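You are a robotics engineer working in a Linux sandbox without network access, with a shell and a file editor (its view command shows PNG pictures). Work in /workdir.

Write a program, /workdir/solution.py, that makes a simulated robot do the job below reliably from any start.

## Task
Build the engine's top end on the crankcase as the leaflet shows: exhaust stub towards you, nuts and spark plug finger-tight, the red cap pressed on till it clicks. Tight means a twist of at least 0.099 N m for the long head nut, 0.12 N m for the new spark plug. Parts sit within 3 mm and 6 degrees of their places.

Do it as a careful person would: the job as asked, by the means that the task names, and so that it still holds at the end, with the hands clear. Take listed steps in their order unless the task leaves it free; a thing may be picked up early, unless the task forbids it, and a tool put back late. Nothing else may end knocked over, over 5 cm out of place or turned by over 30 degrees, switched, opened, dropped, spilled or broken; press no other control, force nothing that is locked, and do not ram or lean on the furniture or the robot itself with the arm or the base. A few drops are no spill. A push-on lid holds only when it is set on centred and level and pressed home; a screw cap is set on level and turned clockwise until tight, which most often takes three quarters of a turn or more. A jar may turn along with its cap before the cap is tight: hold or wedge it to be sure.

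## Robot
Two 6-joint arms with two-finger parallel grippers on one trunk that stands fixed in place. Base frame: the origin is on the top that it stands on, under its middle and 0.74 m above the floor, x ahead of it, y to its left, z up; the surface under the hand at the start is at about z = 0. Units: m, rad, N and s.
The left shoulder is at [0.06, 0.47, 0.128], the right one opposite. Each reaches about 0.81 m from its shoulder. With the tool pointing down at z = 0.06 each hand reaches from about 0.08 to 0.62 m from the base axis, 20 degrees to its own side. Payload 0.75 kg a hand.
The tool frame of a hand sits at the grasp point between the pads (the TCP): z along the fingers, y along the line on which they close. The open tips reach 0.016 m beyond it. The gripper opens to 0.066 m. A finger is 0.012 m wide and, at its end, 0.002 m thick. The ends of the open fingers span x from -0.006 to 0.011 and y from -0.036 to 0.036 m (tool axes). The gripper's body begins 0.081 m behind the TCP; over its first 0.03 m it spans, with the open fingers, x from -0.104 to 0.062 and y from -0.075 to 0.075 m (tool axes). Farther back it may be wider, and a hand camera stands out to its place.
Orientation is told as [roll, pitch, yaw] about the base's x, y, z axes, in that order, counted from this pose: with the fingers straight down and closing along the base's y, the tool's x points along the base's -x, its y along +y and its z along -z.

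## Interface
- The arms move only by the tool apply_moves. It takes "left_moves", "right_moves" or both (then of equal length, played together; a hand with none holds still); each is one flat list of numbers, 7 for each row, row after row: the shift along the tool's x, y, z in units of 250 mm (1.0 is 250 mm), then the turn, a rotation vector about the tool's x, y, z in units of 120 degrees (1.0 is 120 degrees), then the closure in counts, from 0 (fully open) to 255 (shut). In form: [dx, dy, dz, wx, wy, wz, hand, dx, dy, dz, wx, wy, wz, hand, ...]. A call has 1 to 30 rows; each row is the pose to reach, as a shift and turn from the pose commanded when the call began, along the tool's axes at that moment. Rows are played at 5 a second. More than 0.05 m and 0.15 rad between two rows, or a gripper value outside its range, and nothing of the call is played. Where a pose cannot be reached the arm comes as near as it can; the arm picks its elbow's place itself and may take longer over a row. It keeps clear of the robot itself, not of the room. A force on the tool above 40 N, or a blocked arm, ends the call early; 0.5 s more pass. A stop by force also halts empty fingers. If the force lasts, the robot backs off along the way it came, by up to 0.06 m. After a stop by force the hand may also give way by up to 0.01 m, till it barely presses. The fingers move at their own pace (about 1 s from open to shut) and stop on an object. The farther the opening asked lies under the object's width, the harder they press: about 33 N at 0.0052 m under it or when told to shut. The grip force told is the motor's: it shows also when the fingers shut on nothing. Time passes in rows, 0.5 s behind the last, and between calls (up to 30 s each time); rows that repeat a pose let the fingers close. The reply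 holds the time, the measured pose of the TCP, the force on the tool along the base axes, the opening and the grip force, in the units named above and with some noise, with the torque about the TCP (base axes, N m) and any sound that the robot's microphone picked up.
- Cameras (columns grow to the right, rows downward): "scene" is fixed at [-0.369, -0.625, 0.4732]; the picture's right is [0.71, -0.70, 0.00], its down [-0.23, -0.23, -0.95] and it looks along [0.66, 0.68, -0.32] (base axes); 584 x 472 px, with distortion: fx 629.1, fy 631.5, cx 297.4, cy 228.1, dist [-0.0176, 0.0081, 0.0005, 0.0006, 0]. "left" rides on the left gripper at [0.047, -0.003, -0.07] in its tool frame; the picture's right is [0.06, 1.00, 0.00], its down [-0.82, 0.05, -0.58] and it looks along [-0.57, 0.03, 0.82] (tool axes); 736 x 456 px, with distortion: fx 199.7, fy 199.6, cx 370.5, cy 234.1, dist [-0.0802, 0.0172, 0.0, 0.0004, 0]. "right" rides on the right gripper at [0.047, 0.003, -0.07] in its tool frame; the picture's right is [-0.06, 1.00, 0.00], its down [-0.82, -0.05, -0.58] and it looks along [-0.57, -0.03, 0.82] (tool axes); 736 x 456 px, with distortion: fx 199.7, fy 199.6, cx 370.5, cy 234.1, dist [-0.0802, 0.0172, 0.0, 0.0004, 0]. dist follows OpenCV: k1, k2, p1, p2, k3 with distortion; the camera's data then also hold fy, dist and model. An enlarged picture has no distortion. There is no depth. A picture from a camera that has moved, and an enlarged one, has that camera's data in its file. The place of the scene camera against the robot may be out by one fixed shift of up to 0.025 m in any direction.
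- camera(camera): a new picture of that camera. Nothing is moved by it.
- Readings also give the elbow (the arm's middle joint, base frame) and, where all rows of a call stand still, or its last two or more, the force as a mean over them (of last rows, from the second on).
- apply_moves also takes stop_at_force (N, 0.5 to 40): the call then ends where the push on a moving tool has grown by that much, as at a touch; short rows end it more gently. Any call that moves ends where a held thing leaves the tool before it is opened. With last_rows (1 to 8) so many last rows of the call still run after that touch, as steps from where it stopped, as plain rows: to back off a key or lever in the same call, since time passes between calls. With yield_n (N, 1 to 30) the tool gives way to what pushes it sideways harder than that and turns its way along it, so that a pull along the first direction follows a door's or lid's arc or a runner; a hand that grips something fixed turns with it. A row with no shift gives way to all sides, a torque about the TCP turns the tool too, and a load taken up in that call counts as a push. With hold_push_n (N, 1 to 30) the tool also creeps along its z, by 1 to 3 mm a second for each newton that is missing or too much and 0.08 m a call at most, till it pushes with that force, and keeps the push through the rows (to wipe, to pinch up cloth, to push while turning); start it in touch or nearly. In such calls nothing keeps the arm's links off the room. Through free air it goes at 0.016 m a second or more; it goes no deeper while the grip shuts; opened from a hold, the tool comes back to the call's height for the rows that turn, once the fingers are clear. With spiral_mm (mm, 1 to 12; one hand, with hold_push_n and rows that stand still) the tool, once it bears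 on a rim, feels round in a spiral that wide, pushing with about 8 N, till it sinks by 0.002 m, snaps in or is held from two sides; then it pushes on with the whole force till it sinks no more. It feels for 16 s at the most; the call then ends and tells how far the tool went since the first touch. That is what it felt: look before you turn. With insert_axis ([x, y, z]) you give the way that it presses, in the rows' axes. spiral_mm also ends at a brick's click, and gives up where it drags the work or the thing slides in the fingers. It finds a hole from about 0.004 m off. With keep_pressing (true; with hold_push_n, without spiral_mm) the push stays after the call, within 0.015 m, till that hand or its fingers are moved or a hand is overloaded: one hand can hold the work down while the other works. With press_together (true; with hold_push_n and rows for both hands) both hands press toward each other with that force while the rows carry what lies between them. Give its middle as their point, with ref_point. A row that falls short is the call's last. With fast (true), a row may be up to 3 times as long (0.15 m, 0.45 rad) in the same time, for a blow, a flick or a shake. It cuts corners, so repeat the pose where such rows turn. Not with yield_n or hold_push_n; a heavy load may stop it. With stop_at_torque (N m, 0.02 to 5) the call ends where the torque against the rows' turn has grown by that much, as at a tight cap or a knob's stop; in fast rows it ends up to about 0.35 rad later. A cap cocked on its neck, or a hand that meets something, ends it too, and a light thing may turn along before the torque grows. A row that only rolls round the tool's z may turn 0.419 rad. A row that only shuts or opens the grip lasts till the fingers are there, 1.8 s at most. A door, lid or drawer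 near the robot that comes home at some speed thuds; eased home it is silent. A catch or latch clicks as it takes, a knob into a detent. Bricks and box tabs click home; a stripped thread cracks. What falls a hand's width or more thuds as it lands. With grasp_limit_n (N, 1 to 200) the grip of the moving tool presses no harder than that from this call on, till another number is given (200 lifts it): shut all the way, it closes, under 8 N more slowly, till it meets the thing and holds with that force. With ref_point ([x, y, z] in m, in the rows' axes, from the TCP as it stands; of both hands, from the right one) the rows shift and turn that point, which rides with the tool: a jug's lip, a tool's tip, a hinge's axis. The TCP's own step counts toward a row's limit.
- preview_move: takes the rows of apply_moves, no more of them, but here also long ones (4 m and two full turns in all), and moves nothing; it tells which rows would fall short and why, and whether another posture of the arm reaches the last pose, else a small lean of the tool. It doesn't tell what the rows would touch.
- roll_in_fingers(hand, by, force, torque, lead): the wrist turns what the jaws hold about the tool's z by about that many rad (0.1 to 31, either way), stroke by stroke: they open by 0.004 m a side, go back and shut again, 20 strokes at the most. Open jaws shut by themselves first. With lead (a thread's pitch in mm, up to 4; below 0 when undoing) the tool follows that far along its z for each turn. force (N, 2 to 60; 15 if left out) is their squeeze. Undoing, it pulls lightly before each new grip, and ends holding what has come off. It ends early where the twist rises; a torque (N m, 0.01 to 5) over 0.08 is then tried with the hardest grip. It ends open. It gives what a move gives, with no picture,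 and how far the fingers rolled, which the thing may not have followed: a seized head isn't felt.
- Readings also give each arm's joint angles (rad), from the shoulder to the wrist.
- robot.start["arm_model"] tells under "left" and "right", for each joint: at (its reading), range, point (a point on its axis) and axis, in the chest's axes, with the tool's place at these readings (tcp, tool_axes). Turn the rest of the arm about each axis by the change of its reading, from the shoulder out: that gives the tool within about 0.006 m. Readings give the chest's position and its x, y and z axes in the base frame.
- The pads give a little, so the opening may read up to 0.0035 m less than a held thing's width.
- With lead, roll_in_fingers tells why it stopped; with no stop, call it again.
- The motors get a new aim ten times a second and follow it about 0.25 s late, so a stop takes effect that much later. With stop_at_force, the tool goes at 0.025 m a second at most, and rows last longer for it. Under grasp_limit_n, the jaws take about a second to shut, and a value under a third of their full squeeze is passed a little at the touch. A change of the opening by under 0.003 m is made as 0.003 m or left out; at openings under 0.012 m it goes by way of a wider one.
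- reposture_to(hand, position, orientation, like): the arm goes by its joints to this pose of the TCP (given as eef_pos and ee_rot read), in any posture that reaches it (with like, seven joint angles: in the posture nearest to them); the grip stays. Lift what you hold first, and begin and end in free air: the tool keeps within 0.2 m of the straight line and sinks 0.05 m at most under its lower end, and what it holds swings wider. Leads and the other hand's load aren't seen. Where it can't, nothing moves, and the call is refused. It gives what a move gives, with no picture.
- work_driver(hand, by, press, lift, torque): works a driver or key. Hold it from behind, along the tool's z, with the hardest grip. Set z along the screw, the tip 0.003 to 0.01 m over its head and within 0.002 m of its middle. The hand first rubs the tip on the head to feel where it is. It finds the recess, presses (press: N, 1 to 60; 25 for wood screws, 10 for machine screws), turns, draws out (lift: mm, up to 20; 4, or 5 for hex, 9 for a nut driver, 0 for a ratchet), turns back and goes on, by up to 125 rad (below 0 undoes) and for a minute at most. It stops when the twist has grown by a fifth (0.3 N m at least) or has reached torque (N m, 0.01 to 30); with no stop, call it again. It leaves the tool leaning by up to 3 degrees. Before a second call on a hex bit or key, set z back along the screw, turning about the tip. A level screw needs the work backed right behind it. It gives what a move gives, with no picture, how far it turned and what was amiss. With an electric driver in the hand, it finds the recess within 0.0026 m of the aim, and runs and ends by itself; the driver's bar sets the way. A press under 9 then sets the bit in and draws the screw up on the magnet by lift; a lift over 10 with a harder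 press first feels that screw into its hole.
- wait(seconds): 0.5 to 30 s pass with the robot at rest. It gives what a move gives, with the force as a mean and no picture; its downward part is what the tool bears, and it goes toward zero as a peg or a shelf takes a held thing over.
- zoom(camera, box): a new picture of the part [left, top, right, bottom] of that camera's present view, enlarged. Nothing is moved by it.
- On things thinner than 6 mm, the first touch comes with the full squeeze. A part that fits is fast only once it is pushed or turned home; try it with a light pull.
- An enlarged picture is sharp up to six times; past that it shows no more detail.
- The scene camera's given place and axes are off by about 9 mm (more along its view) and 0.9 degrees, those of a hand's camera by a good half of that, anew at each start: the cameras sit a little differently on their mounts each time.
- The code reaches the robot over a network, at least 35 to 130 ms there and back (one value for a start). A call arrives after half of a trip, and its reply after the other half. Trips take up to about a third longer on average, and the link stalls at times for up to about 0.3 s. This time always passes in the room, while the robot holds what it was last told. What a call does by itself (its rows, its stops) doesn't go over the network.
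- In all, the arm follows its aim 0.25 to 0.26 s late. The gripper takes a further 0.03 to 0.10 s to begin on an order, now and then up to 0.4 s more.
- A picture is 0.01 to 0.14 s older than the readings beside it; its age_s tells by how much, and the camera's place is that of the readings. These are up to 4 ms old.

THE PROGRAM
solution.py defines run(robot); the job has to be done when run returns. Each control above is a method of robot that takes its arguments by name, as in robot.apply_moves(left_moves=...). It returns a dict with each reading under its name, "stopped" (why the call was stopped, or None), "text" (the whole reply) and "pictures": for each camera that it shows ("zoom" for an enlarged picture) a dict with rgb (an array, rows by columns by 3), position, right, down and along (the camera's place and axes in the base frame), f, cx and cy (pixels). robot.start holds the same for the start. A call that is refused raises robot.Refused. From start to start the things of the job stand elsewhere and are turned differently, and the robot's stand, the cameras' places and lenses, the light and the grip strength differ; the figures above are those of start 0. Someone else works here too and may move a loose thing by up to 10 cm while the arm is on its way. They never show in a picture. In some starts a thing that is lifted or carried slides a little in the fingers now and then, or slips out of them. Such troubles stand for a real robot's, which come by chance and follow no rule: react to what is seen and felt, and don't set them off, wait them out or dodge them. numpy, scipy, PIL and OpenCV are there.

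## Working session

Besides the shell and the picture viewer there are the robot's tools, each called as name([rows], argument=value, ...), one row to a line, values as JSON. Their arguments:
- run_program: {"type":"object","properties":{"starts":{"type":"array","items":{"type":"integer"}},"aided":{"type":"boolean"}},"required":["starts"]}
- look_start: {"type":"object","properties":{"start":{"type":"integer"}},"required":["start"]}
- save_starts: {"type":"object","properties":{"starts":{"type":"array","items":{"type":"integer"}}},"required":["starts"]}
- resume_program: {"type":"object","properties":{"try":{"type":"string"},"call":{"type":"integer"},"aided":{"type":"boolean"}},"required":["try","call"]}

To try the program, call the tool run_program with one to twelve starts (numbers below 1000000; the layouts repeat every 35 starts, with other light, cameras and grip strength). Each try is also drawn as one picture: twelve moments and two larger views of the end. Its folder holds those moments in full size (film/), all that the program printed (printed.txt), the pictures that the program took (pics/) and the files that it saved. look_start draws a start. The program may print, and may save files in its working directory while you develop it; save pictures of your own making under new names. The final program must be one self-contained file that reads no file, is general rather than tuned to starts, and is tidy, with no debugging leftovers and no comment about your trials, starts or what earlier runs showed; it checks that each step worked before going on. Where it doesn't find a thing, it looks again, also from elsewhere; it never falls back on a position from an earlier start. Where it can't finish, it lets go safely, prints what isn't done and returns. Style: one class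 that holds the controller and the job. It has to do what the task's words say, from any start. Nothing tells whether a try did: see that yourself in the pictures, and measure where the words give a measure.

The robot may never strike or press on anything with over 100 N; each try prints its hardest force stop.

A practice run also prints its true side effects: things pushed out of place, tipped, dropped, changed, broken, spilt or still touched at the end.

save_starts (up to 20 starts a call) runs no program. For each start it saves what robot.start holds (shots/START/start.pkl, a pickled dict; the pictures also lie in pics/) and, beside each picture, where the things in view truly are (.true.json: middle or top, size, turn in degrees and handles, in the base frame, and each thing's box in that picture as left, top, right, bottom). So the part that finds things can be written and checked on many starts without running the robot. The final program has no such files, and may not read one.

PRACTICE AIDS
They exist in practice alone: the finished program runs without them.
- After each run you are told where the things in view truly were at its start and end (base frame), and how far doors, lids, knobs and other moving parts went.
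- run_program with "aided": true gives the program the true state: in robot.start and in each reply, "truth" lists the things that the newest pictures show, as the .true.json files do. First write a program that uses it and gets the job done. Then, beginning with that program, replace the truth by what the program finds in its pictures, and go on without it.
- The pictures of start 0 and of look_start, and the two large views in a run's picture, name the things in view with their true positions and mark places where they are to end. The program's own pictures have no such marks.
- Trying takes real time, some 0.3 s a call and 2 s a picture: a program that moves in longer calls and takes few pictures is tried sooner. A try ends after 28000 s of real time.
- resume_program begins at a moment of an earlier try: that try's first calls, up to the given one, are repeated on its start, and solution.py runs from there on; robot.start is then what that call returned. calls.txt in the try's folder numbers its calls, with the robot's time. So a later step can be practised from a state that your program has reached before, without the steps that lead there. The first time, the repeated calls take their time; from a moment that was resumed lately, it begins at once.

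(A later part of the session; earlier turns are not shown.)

```bash
cd /workdir && cat src/e_sight.py && sed -n 1,250p src/f_chart.py
```

```text
    # ---- fitting a thing's edges to pictures ----

    @staticmethod
    def visible_edges(item, picture, others, reach):
        """The edge points that a picture shows of a thing, with their directions along and across."""
        eye, edges = picture.pose[:3, 3], item.shape.edges
        places, along, radius = carry(item.pose, edges[:, :3]), edges[:, 3:6] @ item.pose[:3, :3].T, edges[:, 6:]
        towards = eye - places
        towards -= along * (towards * along).sum(1, keepdims=True)
        share = np.minimum(np.abs(radius) / np.linalg.norm(towards, axis=1, keepdims=True), 1)
        places = places + np.abs(radius) * share * unit(towards) + radius * np.sqrt(1 - share ** 2) * np.cross(along, unit(towards))
        rays = unit(places - eye)
        pixels = project(picture, places)
        across = np.cross(rays, along)
        shown = ((pixels > 4).all(1) & (pixels < picture.size - 4).all(1) & (rays @ picture.pose[:3, 2] > 0.4)
                 & (np.linalg.norm(across, axis=1) > 0.15))
        blockers = [(item, -0.3 * MM)] + [(finger, 0.5 * MM) for finger in picture.fingers]
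        for blocker, growth in blockers + [(other, min(reach / 3, 1.0 * MM)) for other in others]:
            shown[shown] = ~hidden_by(blocker, eye, places[shown] - rays[shown] * max(0, 3 * growth), growth)
        return places[shown], along[shown], unit(across[shown])

    @staticmethod
    def edge_peaks(picture, places, along, across, offsets):
        """How clear an edge lies at each offset across each edge point, and its exact offset."""
        step = offsets[1] - offsets[0]
        pixel = np.median((places - picture.pose[:3, 3]) @ picture.pose[:3, 2]) / picture.fx
        span = max(step, 1.1 * pixel, 0.14 * MM)
        spots = places[:, None] + across[:, None] * offsets[:, None]
        pixels = [project(picture, spots + sign * span * across[:, None] + slide * span * along[:, None])
                  for sign in (1, -1) for slide in (-1.2, 1.2)]
        low = np.clip(np.min(pixels, (0, 1, 2)) - 8, 0, picture.size - 2).astype(int)
        high = np.clip(np.max(pixels, (0, 1, 2)) + 8, low + 2, picture.size).astype(int)
        patch = np.log(picture.rgb[low[1]:high[1], low[0]:high[0]].astype(np.float32) + 14)
        patch = cv2.GaussianBlur(patch, (0, 0), 0.6 * span / pixel)
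        a, b, c, d = (sample(patch, p - low, cv2.BORDER_REPLICATE) for p in pixels)
        change = (a + b - c - d) / 2
        contrast = np.sqrt(change.mean(-1) ** 2 + 5 * change.var(-1))
        before, after = np.roll(contrast, 1, 1), np.roll(contrast, -1, 1)
        peak = (contrast > before) & (contrast >= after)
        peak[:, [0, -1]] = False
        exact = offsets + step * np.clip(peak_offset(before, contrast, after), -0.5, 0.5)
        return peak * contrast ** 2 / (contrast ** 2 + 0.09 ** 2), exact, pixel

    def fit(self, item, pictures, play, reach, others=()):
        """Moves a thing, within its play, onto the edges in the pictures; tells what share of its own they bear out."""
        start, middle = item.pose, middle_of(item)
        amounts = np.zeros(play.shape[1])
        trials = np.random.default_rng(0).uniform(-1, 1, (1500, len(amounts)))
        trials *= np.linspace(0, 1, len(trials))[:, None] ** 0.25
        support = 0.0
        for reach in (reach, *np.geomspace(reach, 1.2 * MM, 2 + int(np.log2(reach / MM)))):
            offsets = np.linspace(-reach, reach, 33)
            found = []
            for picture in pictures:
                places, along, across = self.visible_edges(item, picture, others, reach)
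                if len(places) > 3:
                    strength, exact, pixel = self.edge_peaks(picture, places, along, across, offsets)
                    slopes = np.c_[across, np.cross(places - middle_of(item), across)] @ play
                    found.append((strength, exact, slopes, np.full((len(places), 1), max(reach / 8, 0.2 * MM, 0.5 * pixel))))
            if not found:
                return 0.0
            strength, exact, slopes, width = (np.concatenate(part) for part in zip(*found))
            change = np.zeros(len(amounts))
            if reach > 2 * MM:
                table = cv2.GaussianBlur(strength.astype(np.float32), (13, 1), 1.8)
                table = np.pad(table - table.mean(1, keepdims=True), ((0, 0), (1, 1)))[::1 + len(table) // 400]
                steps = trials * np.minimum(2.5, 0.5 * reach / (slopes.std(0) + np.abs(slopes.mean(0)) + 1e-9))
                columns = np.rint(slopes[::1 + len(slopes) // 400] @ steps.T * 16 / reach).astype(int) + 17
                merit = np.take_along_axis(table, np.clip(columns, 0, 34), 1).mean(0)
                change = steps[np.argmax(merit - 0.0015 * ((amounts + steps) ** 2).sum(1))]
            for _ in range(5):
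                miss = exact - (slopes @ change)[:, None]
                likely = strength * np.exp(-0.5 * (miss / width) ** 2)
                weight = likely / (likely.sum(1, keepdims=True) + 0.15) / (3 * width) ** 2
                normal = slopes.T @ (slopes * weight.sum(1, keepdims=True)) + np.eye(len(amounts))
                change = change + np.linalg.solve(normal, slopes.T @ (weight * miss).sum(1) - amounts - change)
            amounts += change
            item.pose = nudged(frame(middle), play @ amounts) @ frame(-middle) @ start
            support = likely.max(1).sum() / max(len(likely), 0.25 * len(item.shape.edges) * len(pictures))
        return support

    # ---- finding the things ----

    @staticmethod
    def unblocked(picture, blockers):
        """A mask of the pixels that show neither the fingers nor anything high of the blockers."""
        mask = np.ones(picture.rgb.shape[:2], np.uint8)
        clouds = [carry(finger.pose, FINGER_BALLS[:, :3]) for finger in picture.fingers]
        for cloud in clouds + [carry(item.pose, solid) for item in blockers for solid in item.shape.solids]:
            ahead = cloud[unit(cloud - picture.pose[:3, 3]) @ picture.pose[:3, 2] > 0.2]
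            if len(ahead) > 2 and cloud[:, 2].max() > 12.5 * MM:
                cv2.fillConvexPoly(mask, cv2.convexHull(project(picture, ahead).astype(np.int32)), 0)
        return cv2.erode(mask, np.ones((3, 3), np.uint8))

    def chart(self, pictures, cell, height, blockers=()):
        """The bench from above: the cells' places, the logarithm of their colour over the bench's, and their edges' run."""
        x, y = np.meshgrid(np.arange(*BENCH_AREA[:2], cell), np.arange(*BENCH_AREA[2:], cell), indexing="ij")
        grid = np.stack([x, y, np.full(x.shape, height)], -1).astype(np.float32)
        total, weights = np.zeros(grid.shape, np.float32), np.full(x.shape, 1e-7, np.float32)
        for picture in pictures:
            clear = self.unblocked(picture, blockers)
            level = np.log(picture.rgb.astype(np.float32) + 6)
            bench = self.bench_mask(picture) & (clear > 0)
            if bench.sum() < 500:
                continue
            part = np.s_[:, slice(*np.searchsorted(y[0], picture.pose[1, 3] + np.array([-0.3, 0.3])))]
            rays = grid[part] - picture.pose[:3, 3].astype(np.float32)
            distance = np.linalg.norm(rays, axis=-1)
            pixels = project(picture, grid[part])
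            weight = sample(clear, pixels) * (rays @ picture.pose[:3, 2] > 0.4 * distance)
            weight = cv2.erode(weight.astype(np.float32), np.ones((3, 3))) * (rays[..., 2] / distance) ** 16 * (0.3 / distance) ** 2
            total[part] += sample(level - np.median(level[bench][::7], 0), pixels) * weight[..., None]
            weights[part] += weight
        colours, seen = total / weights[..., None], cv2.erode(np.float32(weights > 1e-4), np.ones((3, 3)))
        smooth = cv2.GaussianBlur(colours, (0, 0), 0.7)
        doubled = ((np.gradient(smooth, axis=0) + 1j * np.gradient(smooth, axis=1)) ** 2).sum(-1) * seen
        doubled /= np.abs(doubled) + 0.02
        return Record(grid=grid, cell=cell, colours=colours, seen=seen,
                      edges=cv2.GaussianBlur(np.float32(np.stack([doubled.real, doubled.imag], -1)), (0, 0), 0.7))

    @staticmethod
    def best_views(pictures, point, count):
        """The pictures that show a point most nearly from above."""
        def merit(picture):
            eye, pixel = picture.pose[:3, 3], project(picture, point)
            if (pixel < 25).any() or (pixel > picture.size - 25).any() or unit(point - eye) @ picture.pose[:3, 2] < 0.4:
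                return 0.0
            covered = any(hidden_by(finger, eye, point[None], 5 * MM)[0] for finger in picture.fingers)
            return 0.0 if covered else unit(eye - point)[2] ** 3 * picture.fx / np.linalg.norm(eye - point)
        return [picture for picture in sorted(pictures, key=merit, reverse=True)[:count] if merit(picture) > 0]

    @staticmethod
    def matches(chart, field, stencil, yaws, count, apart):
        """The places and turns at which a stencil (a function of the turn) best matches a field of the chart."""
        best, best_yaw = np.full(field.shape[:2], -1.0, np.float32), np.zeros(field.shape[:2])
        for yaw in yaws:
            template = stencil(yaw)
            half = len(template) // 2
            match = cv2.matchTemplate(cv2.copyMakeBorder(field, *[half] * 4, cv2.BORDER_CONSTANT), template, cv2.TM_CCORR)
            best_yaw[match > best] = yaw
            best = np.maximum(best, match)
        found = []
        for _ in range(count):
            i, j = np.unravel_index(best.argmax(), best.shape)
            found.append((best[i, j], chart.grid[i, j, :2].astype(float), best_yaw[i, j]))
            cv2.circle(best, (int(j), int(i)), int(apart / chart.cell), -1.0, -1)
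        return found

    def outline_matches(self, kind, chart, count):
        """Where a large thing's edges best match those of the chart."""
        height, depth, alike = LARGE[kind]
        edges = SHAPES[kind].edges
        edges = edges[(np.abs(edges[:, 2] / MM - height) < depth + 0.1) & (edges[:, 6] == 0)]
        half = int(np.linalg.norm(edges[:, :2], axis=1).max() / chart.cell) + 2

        def stencil(yaw):
            rows, columns = np.rint(edges[:, :3] @ about_z(yaw).T / chart.cell).astype(int).T[:2] + half
            across = 2 * (np.arctan2(edges[:, 4], edges[:, 3]) + yaw) + np.pi
            template = np.zeros((2 * half + 1, 2 * half + 1, 2), np.float32)
            np.add.at(template, (rows, columns), np.c_[np.cos(across), np.sin(across)] / len(edges))
            return template

        return self.matches(chart, chart.edges, stencil, np.arange(0, 2 * np.pi / alike, min(0.07, 2.0 / half)), count, 0.04)

    @staticmethod
    def draw(canvas, item, corner, cell, value, solids=slice(None)):
        """Paints a thing, as seen from above, on a chart's field."""
        for solid in item.shape.solids[solids]:
            spots = (carry(item.pose, solid)[:, 1::-1] - corner[1::-1]) / cell
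            cv2.fillConvexPoly(canvas, cv2.convexHull(np.rint(spots * 16).astype(np.int32)), value, shift=4)
        return canvas

    def patch_matches(self, kind, lying, chart, field, count):
        """Where a small thing's outline is best filled by a field of the chart, with nothing round it."""
        half = int((SHAPES[kind].radius + 5 * MM) / chart.cell)

        def stencil(yaw):
            item = thing(kind, frame(axes=about_z(yaw) @ about_y(lying * np.pi / 2)) @ frame(-SHAPES[kind].middle))
            inside = self.draw(np.zeros((2 * half + 1,) * 2, np.float32), item, np.full(2, -half * chart.cell), chart.cell, 1.0)
            around = cv2.dilate(inside, np.ones((7, 7))) - cv2.dilate(inside, np.ones((3, 3)))
            return inside / inside.sum() - around / around.sum()

        yaws = np.arange(0, np.pi * (1 + (kind == "plug")), np.pi / 18) if lying else [0.0]
        return self.matches(chart, field, stencil, yaws, count, 0.014)

    def ground(self, points):
        """The height of the bench, the crankcase's plate or the board under the points."""
        heights = np.zeros(len(points))
        for item in self.things:
            if item.kind in ("crankcase", "board"):
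                extent = item.shape.solids[0].max(0)
                heights[(np.abs(carry(inverse(item.pose), points)[:, :2]) < extent[:2]).all(1)] = extent[2]
        return heights

    def resting(self, kind, place, yaw, lying=False, roll=0.0):
        """A small thing as it comes to rest with its middle over a place."""
        edges, options = SHAPES[kind].edges, []
        for pitch in np.radians(np.arange(-30, 31, 2) if lying else [0]):
            pose = frame([*place, 0], about_z(yaw) @ about_y(lying * np.pi / 2 + pitch) @ about_z(roll)) @ frame(-SHAPES[kind].middle)
            points = carry(pose, edges[:, :3])
            lift = (self.ground(points) - points[:, 2] + lying * np.abs(edges[:, 6])).max()
            weight = carry(pose, SHAPES[kind].middle * (0.75 if kind == "plug" else 1))[2]
            options.append((lift + weight + 4 * MM * abs(pitch), shifted(pose, lift * UP)))
        return thing(kind, min(options, key=lambda option: option[0])[1])

    @staticmethod
    def play_of(item, shift):
        """How far a resting thing may be off, given how far its place may be."""
        if is_askew(item):
            return freedom([shift] * 3, [1.5 * shift] * 3) if item.kind in LARGE else freedom([shift, shift, 0.5], [3 * shift] * 3)
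        if is_upright(item):
            return freedom([shift, shift, min(shift, 1)], [0, 0, 0 if item.kind in ("dowel", "washer", "cap") else 1.5 * shift])
        axis = item.pose[:3, 2]
        level = unit(np.cross(UP, axis))
        leaning = 1 + 2 * (abs(axis[2]) > 0.05)
        return freedom([shift, shift, min(shift, 1)], [2 * leaning * (item.kind in ("nut", "plug")), leaning, 2 * shift],
                       np.c_[axis, level, np.cross(axis, level)])

    def best_fit(self, rivals, pictures, shift=3):
        """Of several guesses at a thing, the one that the pictures bear out best."""
        views = self.best_views(pictures, middle_of(rivals[0]), 3)
        for item in rivals:
            others = [other for other in self.things if np.linalg.norm(middle_of(other) - middle_of(item)) < other.shape.radius + 0.1]
            item.support = self.fit(item, views, self.play_of(item, shift), 2 * shift * MM, others) if views else 0.29
            item.pose = shifted(item.pose, max(-carry(item.pose, item.shape.points)[:, 2].min(), 0) * UP)
        return max(rivals, key=lambda item: item.support)

    def find_fixtures(self, pictures):
        """Finds the crankcase and the leaflet, which stay where they are."""
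        self.things = self.things[:3]
        for kind in ("leaflet", "crankcase"):
            _, place, yaw = self.outline_matches(kind, self.chart(pictures, 2 * MM, LARGE[kind][0] * MM), 1)[0]
            self.things.append(thing(kind, frame([*place, 0], about_z(yaw + np.pi * (np.cos(yaw) < 0))), fixed=True))
        leaflet, self.engine = self.things[-2:]
        self.wall = carry(leaflet.pose, leaflet.shape.points)[:, 0].max() - 0.02
        support = self.fit(self.engine, self.best_views(pictures, middle_of(self.engine), 6), freedom([3, 3, 0], [0, 0, 3]), 6 * MM)
        self.note("engine", support, self.engine.pose[:3, 3], self.engine.pose[1, 0])
        if support < 0.3:
            raise Trouble("the crankcase was not found")

    def is_taken(self, item):
        """Whether a thing would lie in another one, or a small one over another."""
        middle = middle_of(item)
        return any(distance_to(other, middle[None])[0] < {"board": -3, "crankcase": 0.5}.get(other.kind, 3) * MM
                   or other.kind in RODS and np.linalg.norm((middle_of(other) - middle)[:2]) < 8 * MM for other in self.things)

    def stub_likeness(self, barrel, pictures):
        """How much the place of the exhaust stub has the colour of the barrel's top."""
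        stub = carry(barrel.pose, np.array([(x, y, 45) for x in (-52, -58, -64) for y in (-6, 0, 6)]) * MM)
        top = carry(barrel.pose, np.c_[circle(30), np.full(75, 70)] * MM)
        likeness = [0.0]
        for picture in self.best_views(pictures, stub[4], 4):
            shown = ~hidden_by(thing("barrel", barrel.pose @ frame(axes=about_z(np.pi))), picture.pose[:3, 3], stub)
            if shown.any():
                tints = [self.tint(sample(picture.rgb, project(picture, points)[None]))[0] for points in (stub[shown], top)]
                likeness += [*np.exp(-np.sum((tints[0] - np.median(tints[1], 0)) ** 2, -1) / 0.15 ** 2)]
        return np.mean(likeness)

    def has_own_colour(self, item, pictures):
        """Whether a gasket, washer or dowel shows the colour of its kind; the other things need no such test."""
        if item.kind not in COLOUR_RINGS or not pictures:
            return bool(pictures)
        ring = carry(item.pose, COLOUR_RINGS[item.kind] * MM)
        tints = np.concatenate([self.tint(sample(picture.rgb, project(picture, ring)[None]))[0] - self.arms[picture.hand].bench_tint
                                for picture in pictures])
        self.note("colour", item.kind, np.percentile(tints @ [1, -1], [50, 85]).round(2), np.median(np.linalg.norm(tints - STEEL_TINT, axis=1)).round(2))
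        if item.kind == "dowel":
            return np.median(np.linalg.norm(tints - STEEL_TINT, axis=1)) < 0.36
        warmth = np.percentile(tints @ [1, -1], 85 if item.kind == "washer" else 50)
        return (warmth > 0.43) == (item.kind != "base gasket")

    def find_level(self, kind, pictures):
        """A large thing that stands level on the bench, the board or its holder, or None."""
        raised = 15 * MM * ("gasket" in kind)
        chart = self.chart(pictures, 2 * MM, LARGE[kind][0] * MM + raised, self.things)
        for match, place, yaw in self.outline_matches(kind, chart, 3):
            yaws = yaw + np.arange(0, 2 * np.pi, {"board": np.pi, "barrel": np.pi / 2}.get(kind, 2 * np.pi))
            feet = {raised, self.ground(np.array([[*place, 0]]))[0] * (kind != "board")}
            rivals = [thing(kind, frame([*place, foot], about_z(turned))) for turned in yaws for foot in feet]
            if match < 0.3 or self.is_taken(rivals[0]):
                continue
            item = self.best_fit(rivals, pictures)
            if kind == "barrel":
                self.note("stub", [(round(rival.support, 2), round(self.stub_likeness(rival, pictures), 2)) for rival in rivals])
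                item = max(rivals, key=lambda rival: rival.support + 0.3 * self.stub_likeness(rival, pictures))
            self.note(kind, round(match, 2), round(item.support, 2), item.pose[:3, 3])
            if item.support > 0.25 and self.has_own_colour(item, self.best_views(pictures, middle_of(item), 3)):
                return item
        return None

    def unexplained_edges(self, picture):
        """The run of those edges in a picture that belong to no known thing, as complex numbers of twice their angle."""
        smooth = cv2.GaussianBlur(np.log(picture.rgb.astype(np.float32) + 14), (0, 0), 1.2)
        doubled = ((np.gradient(smooth, axis=1) + 1j * np.gradient(smooth, axis=0)) ** 2).sum(-1)
        doubled /= np.abs(doubled) + 0.003
        mask = self.unblocked(picture, [item for item in self.things if item.shape.height > 0.19 or item.kind == "arm base"])
        for item in self.things:
            if len(item.shape.edges):
                for pixel in project(picture, self.visible_edges(item, picture, self.near(item, picture), 0)[0]):
                    cv2.circle(mask, pixel.astype(int), 3, 0, -1)
        parts = cv2.GaussianBlur(np.float32(np.stack([doubled.real, doubled.imag], -1) * mask[..., None]), (0, 0), 2.5)
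        return np.pad(parts[1:-1, 1:-1], ((1, 1), (1, 1), (0, 0))) @ np.complex64([1, 1j])

    @staticmethod
    def edge_merits(edges, places, turns, pictures, fields):
        """How well edge points, put in each of many poses, run along the edges of the pictures."""
        total, count = np.zeros(len(places)), np.zeros(len(places))
        ends = np.float32(np.r_[edges[:, :3], edges[:, :3] + MM * edges[:, 3:6]].T)
        for picture, field in zip(pictures, fields):
            lens = np.float32([[picture.fx, 0, picture.cx], [0, picture.fy, picture.cy], [0, 0, 1]] @ picture.pose[:3, :3].T)
            seen = ((lens @ turns).reshape(-1, 3) @ ends).reshape(len(places), 3, -1)
            seen += ((places - np.float32(picture.pose[:3, 3])) @ lens.T)[..., None]
            spots, ahead = np.split((seen[:, 0] + 1j * seen[:, 1]) / np.maximum(seen[:, 2], 1e-3), 2, 1)
            columns, rows = np.clip(spots.real, 0, field.shape[1] - 1), np.clip(spots.imag, 0, field.shape[0] - 1)
            found, run = field[(rows + 0.5).astype(int), (columns + 0.5).astype(int)], (ahead - spots) ** 2
            total -= ((found * run.conj()).real / (np.abs(run) + 0.1)).sum(1)
            count += (found != 0).sum(1)
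        return total / (count + len(edges))

    def tumbles(self, kind, place, count):
        """Random places and turns in which a thing may have come to rest after a fall over a place."""
        form, dice = SHAPES[kind], self.dice
        tilts = dice.uniform(0, 1, count) ** 1.5 * (np.pi / 2 if "gasket" in kind else 0.9)
        turns = Rotation.from_euler("ZYZ", np.c_[dice.uniform(0, 2 * np.pi, count), tilts, dice.uniform(0, 2 * np.pi, count)]).as_matrix()
        middles = np.c_[dice.normal(place[:2], 0.06, (count, 2)), np.zeros(count)]
        tops = np.zeros(count)
        for item in self.things:
            top = carry(item.pose, item.shape.points)[:, 2].max()
            if top < 0.25:
                tops = np.maximum(tops, top * (np.linalg.norm(middles - middle_of(item) * [1, 1, 0], axis=1) < 0.1))
        places = middles - turns @ form.middle
```

```bash
cd /workdir && sed -n 251,498p src/f_chart.py
```

```text
        places[:, 2] = tops * np.maximum(dice.uniform(-0.5, 1.05, count), 0) - (turns[:, 2] @ form.points[::23].T).min(1)
        return np.float32(places), np.float32(turns)

    def find_fallen(self, kind, place, pictures):
        """A large thing in whatever pose it has come to rest after a fall over a place, or None."""
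        pictures = sorted(pictures, key=lambda picture: np.linalg.norm(picture.pose[:2, 3] - place[:2]))[:7]
        fields = [self.unexplained_edges(picture) for picture in pictures]
        edges = SHAPES[kind].edges[SHAPES[kind].edges[:, 6] == 0]
        edges = edges[np.linspace(0, len(edges) - 1, 48).astype(int)]

        def fittest(places, turns, each):
            merits = np.concatenate([self.edge_merits(edges, places[k:k + 2000], turns[k:k + 2000], pictures, fields)
                                     for k in range(0, len(places), 2000)])
            order = np.argsort(-merits)[:20 * each]
            cells = np.rint(np.c_[places[order] / 0.015, turns[order, :, 2] / 0.35])
            order = order[np.sort(np.unique(cells, axis=0, return_index=True)[1])[:each]]
            return places[order], turns[order]

        places, turns = map(np.concatenate, zip(*[fittest(*self.tumbles(kind, place, 50000), 150) for _ in range(12)]))
        for spread, kept in ((5, 400), (3, 150), (2, 40), (1, 12)):
            copies = 90000 // len(places) if spread > 2 else 200
            jolts = self.dice.normal(0, spread, (copies * len(places), 6)) * [0.7 * MM, 0.7 * MM, 1.3 * MM, 0.03, 0.03, 0.025]
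            jolts[::copies] = 0
            places, turns = fittest(np.float32(np.repeat(places, copies, 0) + jolts[:, :3]),
                                    np.float32(Rotation.from_rotvec(jolts[:, 3:]).as_matrix() @ np.repeat(turns, copies, 0)), kept)
        rivals = [thing(kind, frame(at, Rotation.from_matrix(axes).as_matrix())) for at, axes in zip(places, turns)]
        for item in rivals:
            item.support = self.fit(item, pictures, freedom([2] * 3, [3] * 3), 4 * MM, self.things)
        self.note("fallen", [(round(item.support, 2), *middle_of(item).round(3), item.pose[2, 2].round(2)) for item in rivals[:6]])
        for item in sorted(rivals, key=lambda item: -item.support):
            edges = carry(item.pose, item.shape.edges[:, :3])
            depths = np.min([edges[:, 2]] + [distance_to(other, edges) for other in self.things], 0)
            views = self.best_views(pictures, middle_of(item), 3)
            if item.support > 0.25 and np.mean(depths < -4 * MM) < 0.06 and self.has_own_colour(item, views):
                return item
        return None

    def find_large(self, kind, pictures):
        item = self.find_level(kind, pictures)
        if self.fallen is not None and self.fallen.kind == kind:
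            askew = self.find_fallen(kind, middle_of(self.fallen), pictures)
            if askew is not None and (item is None or askew.support > item.support + 0.06):
                item = askew
        if item is not None:
            self.things.append(item)
            if "gasket" in kind and item.pose[2, 3] > 12 * MM and not is_askew(item):
                holders = [thing("holder", item.pose @ frame(-15 * MM * UP, about_z(yaw))) for yaw in (0, np.pi / 2)]
                self.things.append(self.best_fit(holders, pictures, 1))

    def oddness(self, chart):
        """How much each cell's colour differs from that of the bench, board or plate round it."""
        levels = self.ground(chart.grid.reshape(-1, 3)).reshape(chart.seen.shape)
        odd = np.zeros(chart.colours.shape, np.float32)
        for level in np.unique(levels):
            inner = (cv2.erode(np.uint8(levels == level), np.ones((3, 3) if level else (7, 7), np.uint8)) * chart.seen) > 0
            if inner.any():
                usual = np.median(chart.colours[inner], 0)
                plain = np.float32(inner & ((chart.colours - usual).std(-1) < 0.08))[..., None]
                local = cv2.blur((chart.colours - usual) * plain, (25, 25)) / (cv2.blur(plain, (25, 25))[..., None] + 0.02)
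                odd[inner] = (chart.colours - usual - local)[inner]
        return odd

    def covered(self, chart):
        """The chart's cells that are unseen or show a thing already found."""
        known = 1 - chart.seen
        for item in self.things:
            self.draw(known, item, chart.grid[0, 0], chart.cell, 1.0, slice(item.kind in ("crankcase", "board"), None))
        return cv2.dilate(known, np.ones((3, 3))) > 0

    def find_foreign(self, chart, odd):
        """Takes whatever else is large for an obstacle, and for a tall one where it stands as far back as the leaflet."""
        marked = np.uint8(((odd.std(-1) > 0.07) | (odd.mean(-1) > 0.5)) & (odd.mean(-1) > -0.4) & ~self.covered(chart))
        marked = cv2.morphologyEx(cv2.morphologyEx(marked, cv2.MORPH_CLOSE, np.ones((3, 3))), cv2.MORPH_OPEN, np.ones((9, 9)))
        count, labels = cv2.connectedComponents(marked)
        for label in range(1, count):
            cells = np.ascontiguousarray(chart.grid[labels == label][:, :2] / MM, np.float32)
            outline = cv2.convexHull(cells)[:, 0]
            if 1400 < len(cells) > 0.5 * cv2.contourArea(outline):
                self.things.append(thing("foreign", frame(), shape([prism(outline, 0, 200 if cells[:, 0].min() > 450 else 30)])))

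    @staticmethod
    def without_streaks(field):
        """A field less all in it that is longer than a dowel."""
        streaks = []
        for angle in BEARINGS[:12]:
            reach = np.rint(12 * np.array([np.cos(angle), np.sin(angle)])).astype(int)
            streaks.append(cv2.morphologyEx(field, cv2.MORPH_OPEN, cv2.line(np.zeros((25, 25), np.uint8), 12 - reach, 12 + reach, 1)))
        return field - np.max(streaks, 0)

    def stances(self, kind, place, yaw, lying):
        """The ways in which a small thing may rest at a place, along a line or upright."""
        if not lying:
            return [self.resting(kind, place, yaw + turned) for turned in (0, np.pi / 6)[:1 + (kind in ("nut", "plug"))]]
        return [self.resting(kind, place, yaw + turned, True, np.pi / 2) for turned in (0, np.pi)[:1 + (kind in ("plug", "cap"))]]

    def likeness(self, kind, chart, odd):
        """How much each cell of the chart looks like a small thing of a kind."""
        tint, ground = (colours[..., ::2] - colours[..., 1:2] for colours in (chart.colours, chart.colours - odd))
        steel = 1.5 - 1.8 * np.linalg.norm(tint - STEEL_TINT, axis=-1) / np.maximum(np.linalg.norm(ground - STEEL_TINT, axis=-1), 0.25)
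        if kind == "dowel":
            field = self.without_streaks(np.float32(np.maximum(-odd.mean(-1) / 0.55, np.clip(steel, 0, 1))))
        else:
            field = {"cap": 2 * tint[..., 0] - 1.6, "washer": odd.std(-1) / 0.12}.get(kind, steel)
        return np.float32(np.where(self.covered(chart), 0.1 if kind == "dowel" else 0.3, np.clip(field, 0, 1)))

    def find_small(self, kind, pictures, chart, odd, earlier):
        """Adds the places where a small thing of a kind may be to the spares."""
        field = self.likeness(kind, chart, odd)
        guesses = [(0.5, [thing(kind, board.pose @ frame(np.array([*peg, 19]) * MM))])
                   for board in self.things if board.kind == "board" and kind == "washer" for peg in PEGS]
        guesses += [(0.4, [thing(kind, item.pose)]) for item in earlier if item.kind == kind]
        for lying in (False, True)[:1 + (kind != "washer")]:
            guesses += [(match, self.stances(kind, place, yaw, lying))
                        for match, place, yaw in self.patch_matches(kind, lying, chart, field, self.missing(kind) + 4) if match > 0.2]
        for match, rivals in guesses:
            item = self.best_fit(rivals, pictures)
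            views = self.best_views(pictures, middle_of(item), 2)
            item.merit = item.support + 0.5 * match - 0.15 * (is_upright(item) and kind in ("plug", "cap"))
            item.merit -= 0.3 * (abs(middle_of(item)[1]) > 0.41 or not -0.02 < middle_of(item)[0] < 0.6)
            item.merit -= 0.3 * (bool(views) and not self.has_own_colour(item, views))
            self.spares.append(item)

    def missing(self, kind):
        return STOCK[kind] - sum(item.kind == kind for item in self.things)

    def accept_spares(self, least):
        """Takes the likeliest spares for known things, as far as such things are missing and their merit is enough."""
        spares, self.spares = sorted(self.spares, key=lambda item: -item.merit), []
        for item in spares:
            if not self.is_taken(item):
                (self.things if self.missing(item.kind) > 0 and item.merit > least else self.spares).append(item)

    def hover_over(self, place, hands=None):
        """Brings a camera as nearly over a place as one can get; tells whose it is."""
        place = np.array(place[:2], float)
        for hand in hands or sorted(SIDE, key=lambda hand: -SIDE[hand] * place[1]):
            for back in np.arange(0, 0.16, 0.03):
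                station, options = place + back * unit([0.25, 0.2 * SIDE[hand]] - place), []
                for height in (0.31, 0.35):
                    for azimuth in np.arange(0, 2 * np.pi, np.pi / 8):
                        axes = about_z(azimuth) @ about_y(0.87) @ POINT_DOWN
                        q = self.reach(hand, frame([*station, height] - axes @ self.arms[hand].mount[:3, 3], axes))
                        if q is not None and self.gaps(hand, q, FULL_OPENING).min() > 2.5 * TRAVEL_GAP:
                            options.append((np.abs(q - self.told_joints(hand)).sum() + 50 * height, q))
                if options:
                    self.set_opening(hand, FULL_OPENING)
                    self.travel(hand, min(options, key=lambda option: option[0])[1])
                    return hand
        raise Trouble("no camera gets over a place on the bench")

    def look_down(self, hand):
        """An enlarged picture of the bench round the place under a camera."""
        view = self.view(hand)
        corner = np.clip(project(view, view.pose[:3, 3] - UP) - view.size * [0.25, 0.29], 0, view.size / 2)
        return self.picture(hand, [*corner, *(corner + view.size / 2)])

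    def inspect_bench(self, shift=(0, 0)):
        return [self.look_down(self.hover_over(np.add(shift, (x, y)), [hand]))
                for hand, rows in (("left", (0.49, 0.33, 0.17)), ("right", (-0.33, -0.16, 0.01)))
                for k, y in enumerate(rows) for x in (0.12, 0.29, 0.46)[::(-1) ** k]]

    def take_stock(self, pictures=None):
        """Finds all loose things anew, and last of its size one that has fallen."""
        pictures = pictures or self.inspect_bench(self.dice.uniform(-0.04, 0.04, 2))
        if self.fallen is not None:
            pictures += [self.look_down(self.hover_over(middle_of(self.fallen)[:2] + aside)) for aside in circle(0.075)[::5]]
        earlier = [item for item in self.things if not item.fixed]
        self.things, self.spares = [item for item in self.things if item.fixed], []
        for kind in sorted(STOCK, key=lambda kind: self.fallen is not None and self.fallen.kind == kind):
            if self.missing(kind) and kind in LARGE:
                self.find_large(kind, pictures)
        chart = self.chart(pictures, 1 * MM, 9 * MM, [item for item in self.things if item.kind != "board"])
        odd = self.oddness(chart)
        self.find_foreign(chart, odd)
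        for kind in STOCK:
            if self.missing(kind) and kind not in LARGE:
                self.find_small(kind, pictures, chart, odd, earlier)
                self.accept_spares(0.68)
        self.accept_spares(0.3)
        [self.note("  found", item.kind, any(item is other for other in self.things), round(item.merit, 2), round(item.support, 2), is_upright(item), middle_of(item)) for item in self.things + self.spares if not item.fixed and item.merit > 0.3]

    def forget(self, item):
        self.things = [other for other in self.things if other is not item]

    def leaning_washer(self, place, picture):
        """The washer that best fits a picture with one side of its rim on the ground at a place."""
        def leaning(middle, axes):
            pose = frame(middle, axes) @ frame(-SHAPES["washer"].middle)
            foot = min(carry(pose, SHAPES["washer"].points), key=lambda point: point[2])
            sight = middle - picture.pose[:3, 3]
            return thing("washer", shifted(pose, sight * (self.ground(foot[None])[0] - foot[2]) / sight[2]))

        rivals = [leaning(place, about_z(azimuth) @ about_y(tilt)) for tilt in (0.35, 0.75) for azimuth in BEARINGS[::3]]
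        for shift in (4, 2):
            self.best_fit(rivals, [picture], shift)
            rivals = [leaning(middle_of(rival), rival.pose[:3, :3]) for rival in sorted(rivals, key=lambda rival: -rival.support)[:5]]
        best = self.best_fit(rivals, [picture], 1)
        self.note("leaning", [round(rival.support, 2) for rival in rivals], best.pose[:3, 2].round(2))
        best.support *= best.support > 0.45 and best.pose[2, 2] > 0.4
        return best

    def examine(self, item):
        """A thing as a close look from above shows it, or None where it is not there."""
        place = middle_of(item)
        hand = self.hover_over(place)
        picture = self.close_up(hand, carry(item.pose, item.shape.points), 12 * MM)
        self.forget(item)
        rivals = [item]
        if item.kind in RODS:
            yaw = np.arctan2(item.pose[1, 2], item.pose[0, 2])
            rivals += self.stances(item.kind, place[:2], yaw, False)
            for turned in np.arange(0, np.pi, np.pi / 6) if item.kind == "dowel" else [0] * (not is_upright(item)):
                rivals += self.stances(item.kind, place[:2], yaw + turned, True)
            if item.kind in ("nut", "plug"):
                rivals += [thing(item.kind, pose) for pose in turned_about(item.pose, 18)[1:3]]
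        poses = [rival.pose for rival in rivals]
        best = self.best_fit(rivals, [picture], 2)
        if best.support < 0.55:
            again = [thing(item.kind, rival.pose) for rival in rivals] + [thing(item.kind, pose) for pose in poses]
            best = max(best, self.best_fit(again, [picture], 3.5), key=lambda rival: rival.support)
        if item.kind == "washer" and best.support < 0.55:
            best = max(best, self.leaning_washer(place, picture), key=lambda rival: rival.support)
        best.merit = item.merit
        self.note("examine", item.kind, [round(rival.support, 2) for rival in rivals + [best]], is_upright(best), middle_of(best))
        self.show(picture, [best])
        if best.support < 0.3 or not self.has_own_colour(best, [picture]):
            return None
        self.things.append(best)
        return best

    def trust(self, item):
        """How well a thing was seen, less the times that it could not be taken up there."""
        return item.merit - 0.25 * sum(np.linalg.norm(middle_of(item) - place) < 0.012 for place in self.doubts)

    def locate(self, kind):
        """A loose thing of a kind, seen just now from close by."""
        for attempt in range(4):
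            if attempt:
                self.take_stock()
            loose = [item for item in self.things + self.spares
                     if item.kind == kind and not item.fixed and (kind in LARGE or item.merit > 0.4 - 0.1 * attempt)]
            for item in sorted(loose, key=self.trust, reverse=True)[:5 if attempt else 1]:
                self.spares = [other for other in self.spares if other is not item]
                found = self.examine(item)
                if found is not None:
                    return found
        raise Trouble(f"no loose {kind} was found")
```

```bash
cd /workdir && cat src/h_hand.py
```

```text
    # ---- choosing grasps ----

    @staticmethod
    def grasp_at(place, azimuth, tilt, depth, width, cost=0.0, ahead=3, spin=0.0):
        """The tool's pose in a thing's frame that has the place between the pads, so many millimetres beyond the TCP."""
        pose = frame(np.array(place) * MM, about_z(azimuth) @ about_y(np.radians(tilt)) @ POINT_DOWN @ about_z(spin))
        return Record(pose=pose @ frame([-ahead * MM, 0, -depth * MM]), width=width * MM, opening=(width + 11) * MM, cost=cost)

    def grasps_for(self, item, tilts):
        quarters = np.arange(4) * np.pi / 2
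        if item.kind in ("base gasket", "head gasket", "barrel"):
            radius, height, depths, width = (30, 62, [8], 21.5) if item.kind == "barrel" else (29.5, 1, [13, 15.5], 17)
            return [self.grasp_at([radius * np.cos(a), radius * np.sin(a), height], a + b, tilt, depth, width, abs(tilt) / 30 + depth - depths[0])
                    for a in quarters for b in quarters[1::2] for tilt in tilts for depth in depths]
        if item.kind == "head":
            return [self.grasp_at([0, 0, 25], a, tilt, 10, 31, abs(tilt) / 30) for a in quarters[::2] for tilt in tilts]
        station, depth, width = RODS[item.kind]
        if is_upright(item) and item.kind in HEXAGONS:
            station, depth, width = HEXAGONS[item.kind]
            return [self.grasp_at([0, 0, station], a, tilt, depth, width, abs(tilt) / 30, 0) for a in BEARINGS[::4] for tilt in tilts]
        if is_askew(item):
            top = np.arctan2(item.pose[2, 1], item.pose[2, 0])
            return [self.grasp_at([0, 0, station], top + np.pi * (tilt < 0), tilt, depth + less, width, abs(tilt) / 30 + less + abs(aside), 3 + aside)
                    for tilt in SLANTS for less in (0, 1) for aside in (0, -2, 2)]
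        if is_upright(item):
            return [self.grasp_at([0, 0, station], a, tilt, depth + less, width, abs(tilt) / 30 + 2 * less)
                    for a in BEARINGS for tilt in tilts for less in (0, 1.6)[:1 + (item.kind == "washer")]]
        top = np.arctan2(item.pose[2, 1], item.pose[2, 0])
        holds = [(station, width + 2 * (item.kind == "nut"), 0)] + [(55, 11, 2), (18, 20.5, 1)] * (item.kind == "plug" and 90 in tilts)
        grasps = [self.grasp_at([0, 0, station], top + roll + np.pi * (tilt < 0), tilt, depth + less, width, cost + 4 * abs(roll) + less / 3)
                  for station, width, cost in holds for roll in (0, -0.25, 0.25) for less in (0, 2) for tilt in tilts if abs(tilt) > 30]
        if 90 in tilts and item.kind != "plug":
            length = 2 * item.shape.middle[2] / MM
            grasps += [self.grasp_at([0, 0, length / 2], top + roll, 90, depth + less, length, 1 + abs(roll) + less / 3, spin=spin)
                       for roll in (0, -0.25, 0.25, -0.5, 0.5, -0.75, 0.75) for less in (0, 2) for spin in quarters[1::2]]
        return grasps

    def strain(self, hand, pose, opening, skip, rise=0.0):
        """How awkward a pose is for an arm that has to come down to it upright; infinite where it cannot."""
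        q = self.reach(hand, pose) if pose[2, 2] < -0.5 else None
        above = None if q is None else self.reach_leaning(hand, shifted(pose, rise * UP), 0.04)
        if above is None:
            return np.inf
        gaps = self.gaps(hand, q, opening, skip=skip)
        if gaps.min() < -BRUSH:
            return np.inf
        ends = np.minimum(above - JOINT_LOW, JOINT_HIGH - above)
        failures = sum(other == hand and np.abs(q - joints).max() < 0.3 for other, joints in self.failed)
        tightness = np.exp(-gaps / (4 * MM)).sum() * 3 + (gaps.min() < 0.3 * MM) * (8 - 4 * gaps.min() / MM)
        return tightness + np.exp(-ends / [0.1, 0.1, 0.2, 0.3, 0.08, 0.2]) @ [2, 2, 6, 2, 2, 2] + 4 * failures

    def handiness(self, item, tilts):
        """The least strain with which an arm gets hold of a thing."""
        options = [(grasp.cost + self.strain(hand, item.pose @ grasp.pose, grasp.opening, [item]), hand, grasp)
                   for hand in SIDE for grasp in self.grasps_for(item, tilts)]
        return next((cost for cost, hand, grasp in sorted(options, key=lambda option: option[0])
                     if cost < np.inf and self.shaft(hand, item.pose @ grasp.pose, grasp.opening, skip=[item])), np.inf)

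    def attempt(self, hand, pose):
        """Notes the posture that is tried next, so that another is chosen where it fails."""
        self.trying = [(hand, self.joints_for(hand, pose))]

    def plan(self, item, goals, tilts, rise=0.0):
        """The best arm, grasp and goal for carrying a thing to one of the goals in one go, or None."""
        known, options, poses = {}, [], [item.pose]
        if item.kind in ("dowel", "nut") and not is_upright(item):
            poses.append(item.pose @ frame(item.shape.middle * 2, about_y(np.pi)))

        def strain(hand, pose, opening, rise):
            key = (hand, rise, (pose.round(4) + 0.0).tobytes())
            if key not in known:
                known[key] = self.strain(hand, pose, opening, [item], rise)
            return known[key]

        for hand in SIDE:
            for pose in poses:
                for grasp in self.grasps_for(thing(item.kind, pose), tilts):
                    cost = grasp.cost + strain(hand, pose @ grasp.pose, grasp.opening, 0.0)
                    if cost < np.inf:
                        options.append(Record(cost=cost, hand=hand, grasp=grasp, start=pose, goal=None))
        best = None
        for option in sorted(options, key=lambda option: option.cost):
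            if best is not None and option.cost > best.cost - 0.5:
                break
            costs = [strain(option.hand, goal @ option.grasp.pose, option.grasp.opening, rise) for goal in goals]
            option.cost, option.goal = option.cost + min(costs), goals[np.argmin(costs)]
            if option.cost < (np.inf if best is None else best.cost) and all(
                    self.shaft(option.hand, pose @ option.grasp.pose, option.grasp.opening, skip=[item]) for pose in (option.start, option.goal)):
                best = option
        if best:
            self.note("plan", item.kind, best.hand, round(best.cost, 2), len(known),
                      self.reach(best.hand, best.start @ best.grasp.pose).round(2), self.reach(best.hand, best.goal @ best.grasp.pose).round(2))
        return best

    # ---- looking from the hand ----

    def show(self, picture, items):
        pass

    def near(self, item, picture):
        """The other things that may hide a part of this one in a picture."""
        eye, middle = picture.pose[:3, 3], middle_of(item)
        others = []
        loads = [self.in_hand(hand) for hand, arm in self.arms.items() if arm.held is not None and arm.held is not item]
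        for other in self.things + loads:
            share = np.clip((middle_of(other) - eye) @ (middle - eye) / np.sum((middle - eye) ** 2), 0, 1)
            if other is not item and np.linalg.norm(eye + share * (middle - eye) - middle_of(other)) < other.shape.radius + item.shape.radius:
                others.append(other)
        return others

    def look_at(self, hand, item, play, reach, drops=(0,), doubt=0.008):
        """Fits a thing to a close-up from where the hand is, trying it lower by each drop; tells the picture if it shows there."""
        picture = self.close_up(hand, carry(item.pose, item.shape.points), reach + 1 * MM)
        before, others, fits = item.pose, self.near(item, picture), []
        for drop in drops:
            item.pose = shifted(before, -drop * MM * UP)
            fits.append((self.fit(item, [picture], play, reach, others) - doubt * abs(drop), item.pose))
        item.support, item.pose = max(fits, key=lambda fit: fit[0])
        self.note("look", item.kind, [round(fit[0], 2) for fit in fits], (step_between(before @ frame(item.shape.middle), item.pose @ frame(item.shape.middle)) * 1e3).round(1))
        self.show(picture, [item])
        if item.support < 0.2:
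            item.pose = before
            return None
        return picture

    def in_hand(self, hand):
        """The held thing, put where the hand has it."""
        arm = self.arms[hand]
        arm.held.pose = self.tool(hand) @ arm.grip.pose
        return arm.held

    def holds(self, hand):
        return self.arms[hand].held is not None and self.opening(hand) > 0.55 * self.arms[hand].width

    def check_hold(self, hand):
        if self.arms[hand].held is not None and not self.holds(hand):
            raise Trouble(f"the {self.arms[hand].held.kind} slipped out of the fingers")

    def look_in_hand(self, hand):
        """Checks that the thing is still held, and sees how."""
        arm = self.arms[hand]
        self.check_hold(hand)
        item = self.in_hand(hand)
        axes = self.tool(hand)[:3, :3]
        if item.kind in RODS:
            level = unit(np.cross(UP, axes[:, 1]))
            play = freedom([0.35, 0.7, 1.5], [1.5, 4, 1.5], np.c_[level, axes[:, 1], np.cross(level, axes[:, 1])])
            self.look_at(hand, item, play, 3 * MM, (0, -3, 3, 6), 0.03)
        else:
            self.look_at(hand, item, freedom([1.5, 0.7, 1], [1.5, 4, 1.5], axes), 3 * MM, (0, -3, 3, 6))
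        arm.grip.pose = inverse(self.tool(hand)) @ item.pose

    def top_end(self):
        """The studs and the parts on them as one thing, with the edges that can be relied on."""
        solids, edges = [], []
        for item in [thing("studs", self.engine.pose)] + [item for item in self.things if item.fixed and item.kind in FITTINGS]:
            pose = inverse(self.engine.pose) @ item.pose
            if carry(pose, item.shape.points)[:, 2].max() > 0.135:
                solids += [carry(pose, solid) / MM for solid in item.shape.solids]
                if item.kind in ("studs", "head"):
                    own = item.shape.edges
                    edges.append(np.c_[carry(pose, own[:, :3]) / MM, own[:, 3:6] @ pose[:3, :3].T, own[:, 6] / MM])
        return thing("studs", self.engine.pose, shape(solids, edges))

    def sight_engine(self, hand, guess):
        """Where the engine stands as this arm sees it from where it is."""
        top = self.top_end()
        top.pose = guess
        picture = self.close_up(hand, carry(top.pose, top.shape.edges[:, :3]), 4 * MM)
        load = [self.in_hand(hand)] if self.arms[hand].held is not None else []
        support = self.fit(top, [picture], freedom([2, 2, 1], [0.2, 0.2, 0.7]), 4 * MM, load)
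        self.note("studs", round(support, 2), (step_between(guess @ frame([0, 0, .17]), top.pose @ frame([0, 0, .17])) * 1e3).round(1))
        self.show(picture, [top])
        return top.pose if support > 0.2 else guess

    # ---- taking up and setting down ----

    def pick(self, item, option):
        hand, grasp, arm = option.hand, option.grasp, self.arms[option.hand]
        item.pose = option.start
        way = item.pose[:3, 2] if item.kind in LARGE else UP

        def just_clear():
            pose = item.pose @ grasp.pose
            return shifted(pose, way * (((carry(item.pose, item.shape.points) - carry(pose, [0, 0, 16 * MM])) @ way).max() + 6 * MM))

        self.attempt(hand, item.pose @ grasp.pose)
        self.set_opening(hand, grasp.opening)
        self.travel(hand, self.free_air_over(hand, just_clear())[-1])
        if not self.look_at(hand, item, self.play_of(item, 3), 7 * MM):
            raise Trouble(f"the {item.kind} is no longer where it was")
        self.glide(hand, just_clear())
        if not self.look_at(hand, item, self.play_of(item, 1.5), 4 * MM):
            raise Trouble(f"the {item.kind} is no longer where it was")
        self.settle(hand, just_clear(), sideways=1.2 * MM, upwards=2.5 * MM, tilt=0.02, tries=3)
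        self.glide(hand, shifted(item.pose @ grasp.pose, 1 * MM * way))
        self.settle(hand, item.pose @ grasp.pose, [0, 0, 10 * MM], sideways=0.7 * MM, upwards=0.7 * MM)
        if (item.pose @ grasp.pose @ [0, 0, 16 * MM, 1])[2] > carry(item.pose, item.shape.points)[:, 2].max() - 2.6 * MM:
            self.press(hand, shifted(item.pose @ grasp.pose, -2 * MM * UP), [0, 0, 16 * MM], 3)
        self.look_at(hand, item, self.play_of(item, 1), 2 * MM)
        grip = inverse(self.tool(hand)) @ item.pose
        self.set_opening(hand, 0)
        self.note("closed", self.opening(hand), (step_between(inverse(grasp.pose), grip) * 1e3).round(1))
        if not 0.68 * grasp.width < self.opening(hand) < grasp.width + 3 * MM:
            self.set_opening(hand, grasp.opening)
            raise Trouble(f"the fingers missed the {item.kind}")
        across = grip[:3, :3] @ grasp.pose[:3, 1]
        grip = frame(axes=turn(np.cross(across, [0, 1, 0]) * [1, 0, 1])) @ grip
        grip[1, 3] -= (grip @ grasp.pose)[1, 3]
        self.forget(item)
        for other in self.things:
            other.fixed |= other.kind == "holder" and np.linalg.norm(middle_of(other) - middle_of(item)) < 0.02
        arm.held, arm.grip, arm.width = item, thing(item.kind, grip), grasp.width
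        arm.origin = None if is_askew(item) else item.pose
        if self.fallen is not None and self.fallen.kind == item.kind:
            self.fallen = None
        self.rise(hand)

    def let_go(self, hand):
        arm = self.arms[hand]
        self.relax(hand)
        item = self.in_hand(hand)
        self.set_opening(hand, arm.width + 9 * MM)
        self.things.append(item)
        arm.held = arm.grip = None
        return item

    def set_down(self, hand, goal):
        arm = self.arms[hand]
        self.attempt(hand, goal @ inverse(arm.grip.pose))
        self.travel(hand, self.free_air_over(hand, goal @ inverse(arm.grip.pose))[-1])
        self.look_in_hand(hand)
        pose, foot = goal @ inverse(arm.grip.pose), arm.grip.pose[:3, 3]
        self.glide(hand, shifted(pose, 6 * MM * UP))
        self.settle(hand, shifted(pose, 4 * MM * UP), foot, sideways=3 * MM, upwards=1.5 * MM, tries=3)
        self.press(hand, shifted(pose, (self.tool(hand) - pose)[:3, 3] * [1, 1, 0]), foot, 1.5)
        item = self.let_go(hand)
        item.pose, item.merit = frame([*item.pose[:2, 3], goal[2, 3]], goal[:3, :3]), 2.0
        self.rise(hand)

    def put_back(self, hand):
        """Sets a held thing down where it was taken from or, if it lay askew there, level on a free spot."""
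        arm = self.arms[hand]
        goals = [arm.origin] if arm.origin is not None else [frame([*spot, 0], about_z(yaw))
                                                             for spot in self.free_spots(arm.held) for yaw in BEARINGS[::2]]
        self.set_down(hand, min(goals, key=lambda goal: self.strain(hand, shifted(goal, 8 * MM * UP) @ inverse(arm.grip.pose), arm.width, [])))

    def free_spots(self, item):
        """Places on the bench with room for a thing, the roomy ones between the arms first."""
        spots = np.array([(x, y, 0.005) for x in np.arange(0.08, 0.45, 0.02) for y in np.arange(-0.3, 0.36, 0.02)])
        room = np.min([distance_to(other, spots) for other in self.things if other is not item], 0) - item.shape.radius
        merit = np.where(room > min(0.018, room.max() - 0.012), 3 * np.minimum(room, 0.06) - 0.5 * np.abs(spots[:, 1]), -np.inf)
        chosen = []
        while len(chosen) < 12 and merit.max() > -np.inf:
            chosen.append(spots[merit.argmax(), :2])
            merit[np.linalg.norm(spots[:, :2] - chosen[-1], axis=1) < 0.06] = -np.inf
        return chosen

    def relay(self, item, goals, tilts, rise):
        """The best way to set a thing down where an arm can take it on to the goals: upright, or else lying where it can be stood up."""
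        options, drop = [], 6 * MM * (item.kind == "washer" and is_askew(item))
        for spot in self.free_spots(item):
            first = self.plan(item, turned_about(frame([*spot, drop], goals[0][:3, :3]), 24 if item.kind in RODS else len(goals)), SLANTS)
            self.forget(item)
            second = first and self.plan(thing(item.kind, first.goal), goals, tilts, rise)
            self.things.append(item)
            if second:
                first.cost += second.cost
                options.append(first)
            if len(options) >= 3 and min(option.cost for option in options) < 3 + len(options):
                break
        return min(options, key=lambda option: option.cost, default=None)

    def shift(self, item):
        """The best way to move a small thing, upright or lying as it is, to where it is easy to take, or None."""
        lying, options = not is_upright(item), []
        roll = lying * np.arctan2(item.pose[2, 1], -item.pose[2, 0])
        for spot in self.free_spots(item):
            if np.linalg.norm(spot - self.engine.pose[:2, 3]) > 0.19 and sum(map(bool, options)) < 3:
                self.forget(item)
                laid = [self.resting(item.kind, spot, yaw, lying, roll) for yaw in BEARINGS[::2]]
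                goals = [other.pose for other in laid if not lying or self.handiness(other, (-45, 45)) < 4.5]
                self.things.append(item)
                options.append(goals and self.plan(item, goals, SLANTS_LYING if lying else SLANTS))
        return min(filter(None, options), key=lambda option: option.cost, default=None)

    @staticmethod
    def cheaper(option, detour, surcharge):
        """The cheaper of two ways to take a thing, either of which may be None."""
        if detour is not None:
            detour.cost += surcharge
        return min(filter(None, [option, detour]), key=lambda way: way.cost, default=None)

    def fetch(self, kind, goals, tilts, rise):
        """Takes up a thing of a kind so that it can be brought to one of the goals; tells the hand and the goal."""
        for attempt in range(4):
            item = self.locate(kind)
            self.doubts.append(middle_of(item))
            direct = best = self.plan(item, goals, tilts, rise)
            if best is None or best.cost > 7 + 5 * ("gasket" in kind) + 6 * attempt:
                best = self.cheaper(best, self.relay(item, goals, tilts, rise), 2)
            if kind in RODS and not is_askew(item) and (best is None or best.cost > 14 + 6 * attempt):
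                best = self.cheaper(best, self.shift(item), 7)
            if best is None:
                raise Trouble(f"no arm gets at the {kind}")
            self.pick(item, best)
            self.doubts.pop()
            if best is direct:
                return direct.hand, direct.goal
            self.set_down(best.hand, best.goal)
        raise Trouble(f"the {kind} could not be brought within reach")

    def shut_in(self, item):
        """Whether the barrel and the head, once on the engine, would make a small thing much harder to get at."""
        tilts, before = SLANTS if is_upright(item) else SLANTS_LYING, self.things
        self.things = before + [thing(kind, self.engine.pose @ frame(np.array(seat) * MM)) for kind, seat, _ in STEPS if kind in ("barrel", "head")]
        later = self.handiness(item, tilts)
        self.things = before
        self.note("  shut in?", item.kind, round(later, 1), later > 6 and round(self.handiness(item, tilts), 1))
        return later > 6 and later > self.handiness(item, tilts) + 1.5

    def clear_corners(self):
        """Moves aside the small things that the engine would shut in as it grows."""
        for item in self.things[:]:
            near = np.linalg.norm((middle_of(item) - self.engine.pose[:3, 3])[:2]) < 0.18
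            if item.kind in RODS and not item.fixed and near and self.trust(item) > item.merit - 0.6 and self.shut_in(item):
                item = self.examine(item)
                option = item and self.shift(item)
                if option:
                    self.doubts.append(middle_of(item))
                    self.pick(item, option)
                    self.set_down(option.hand, option.goal)
```

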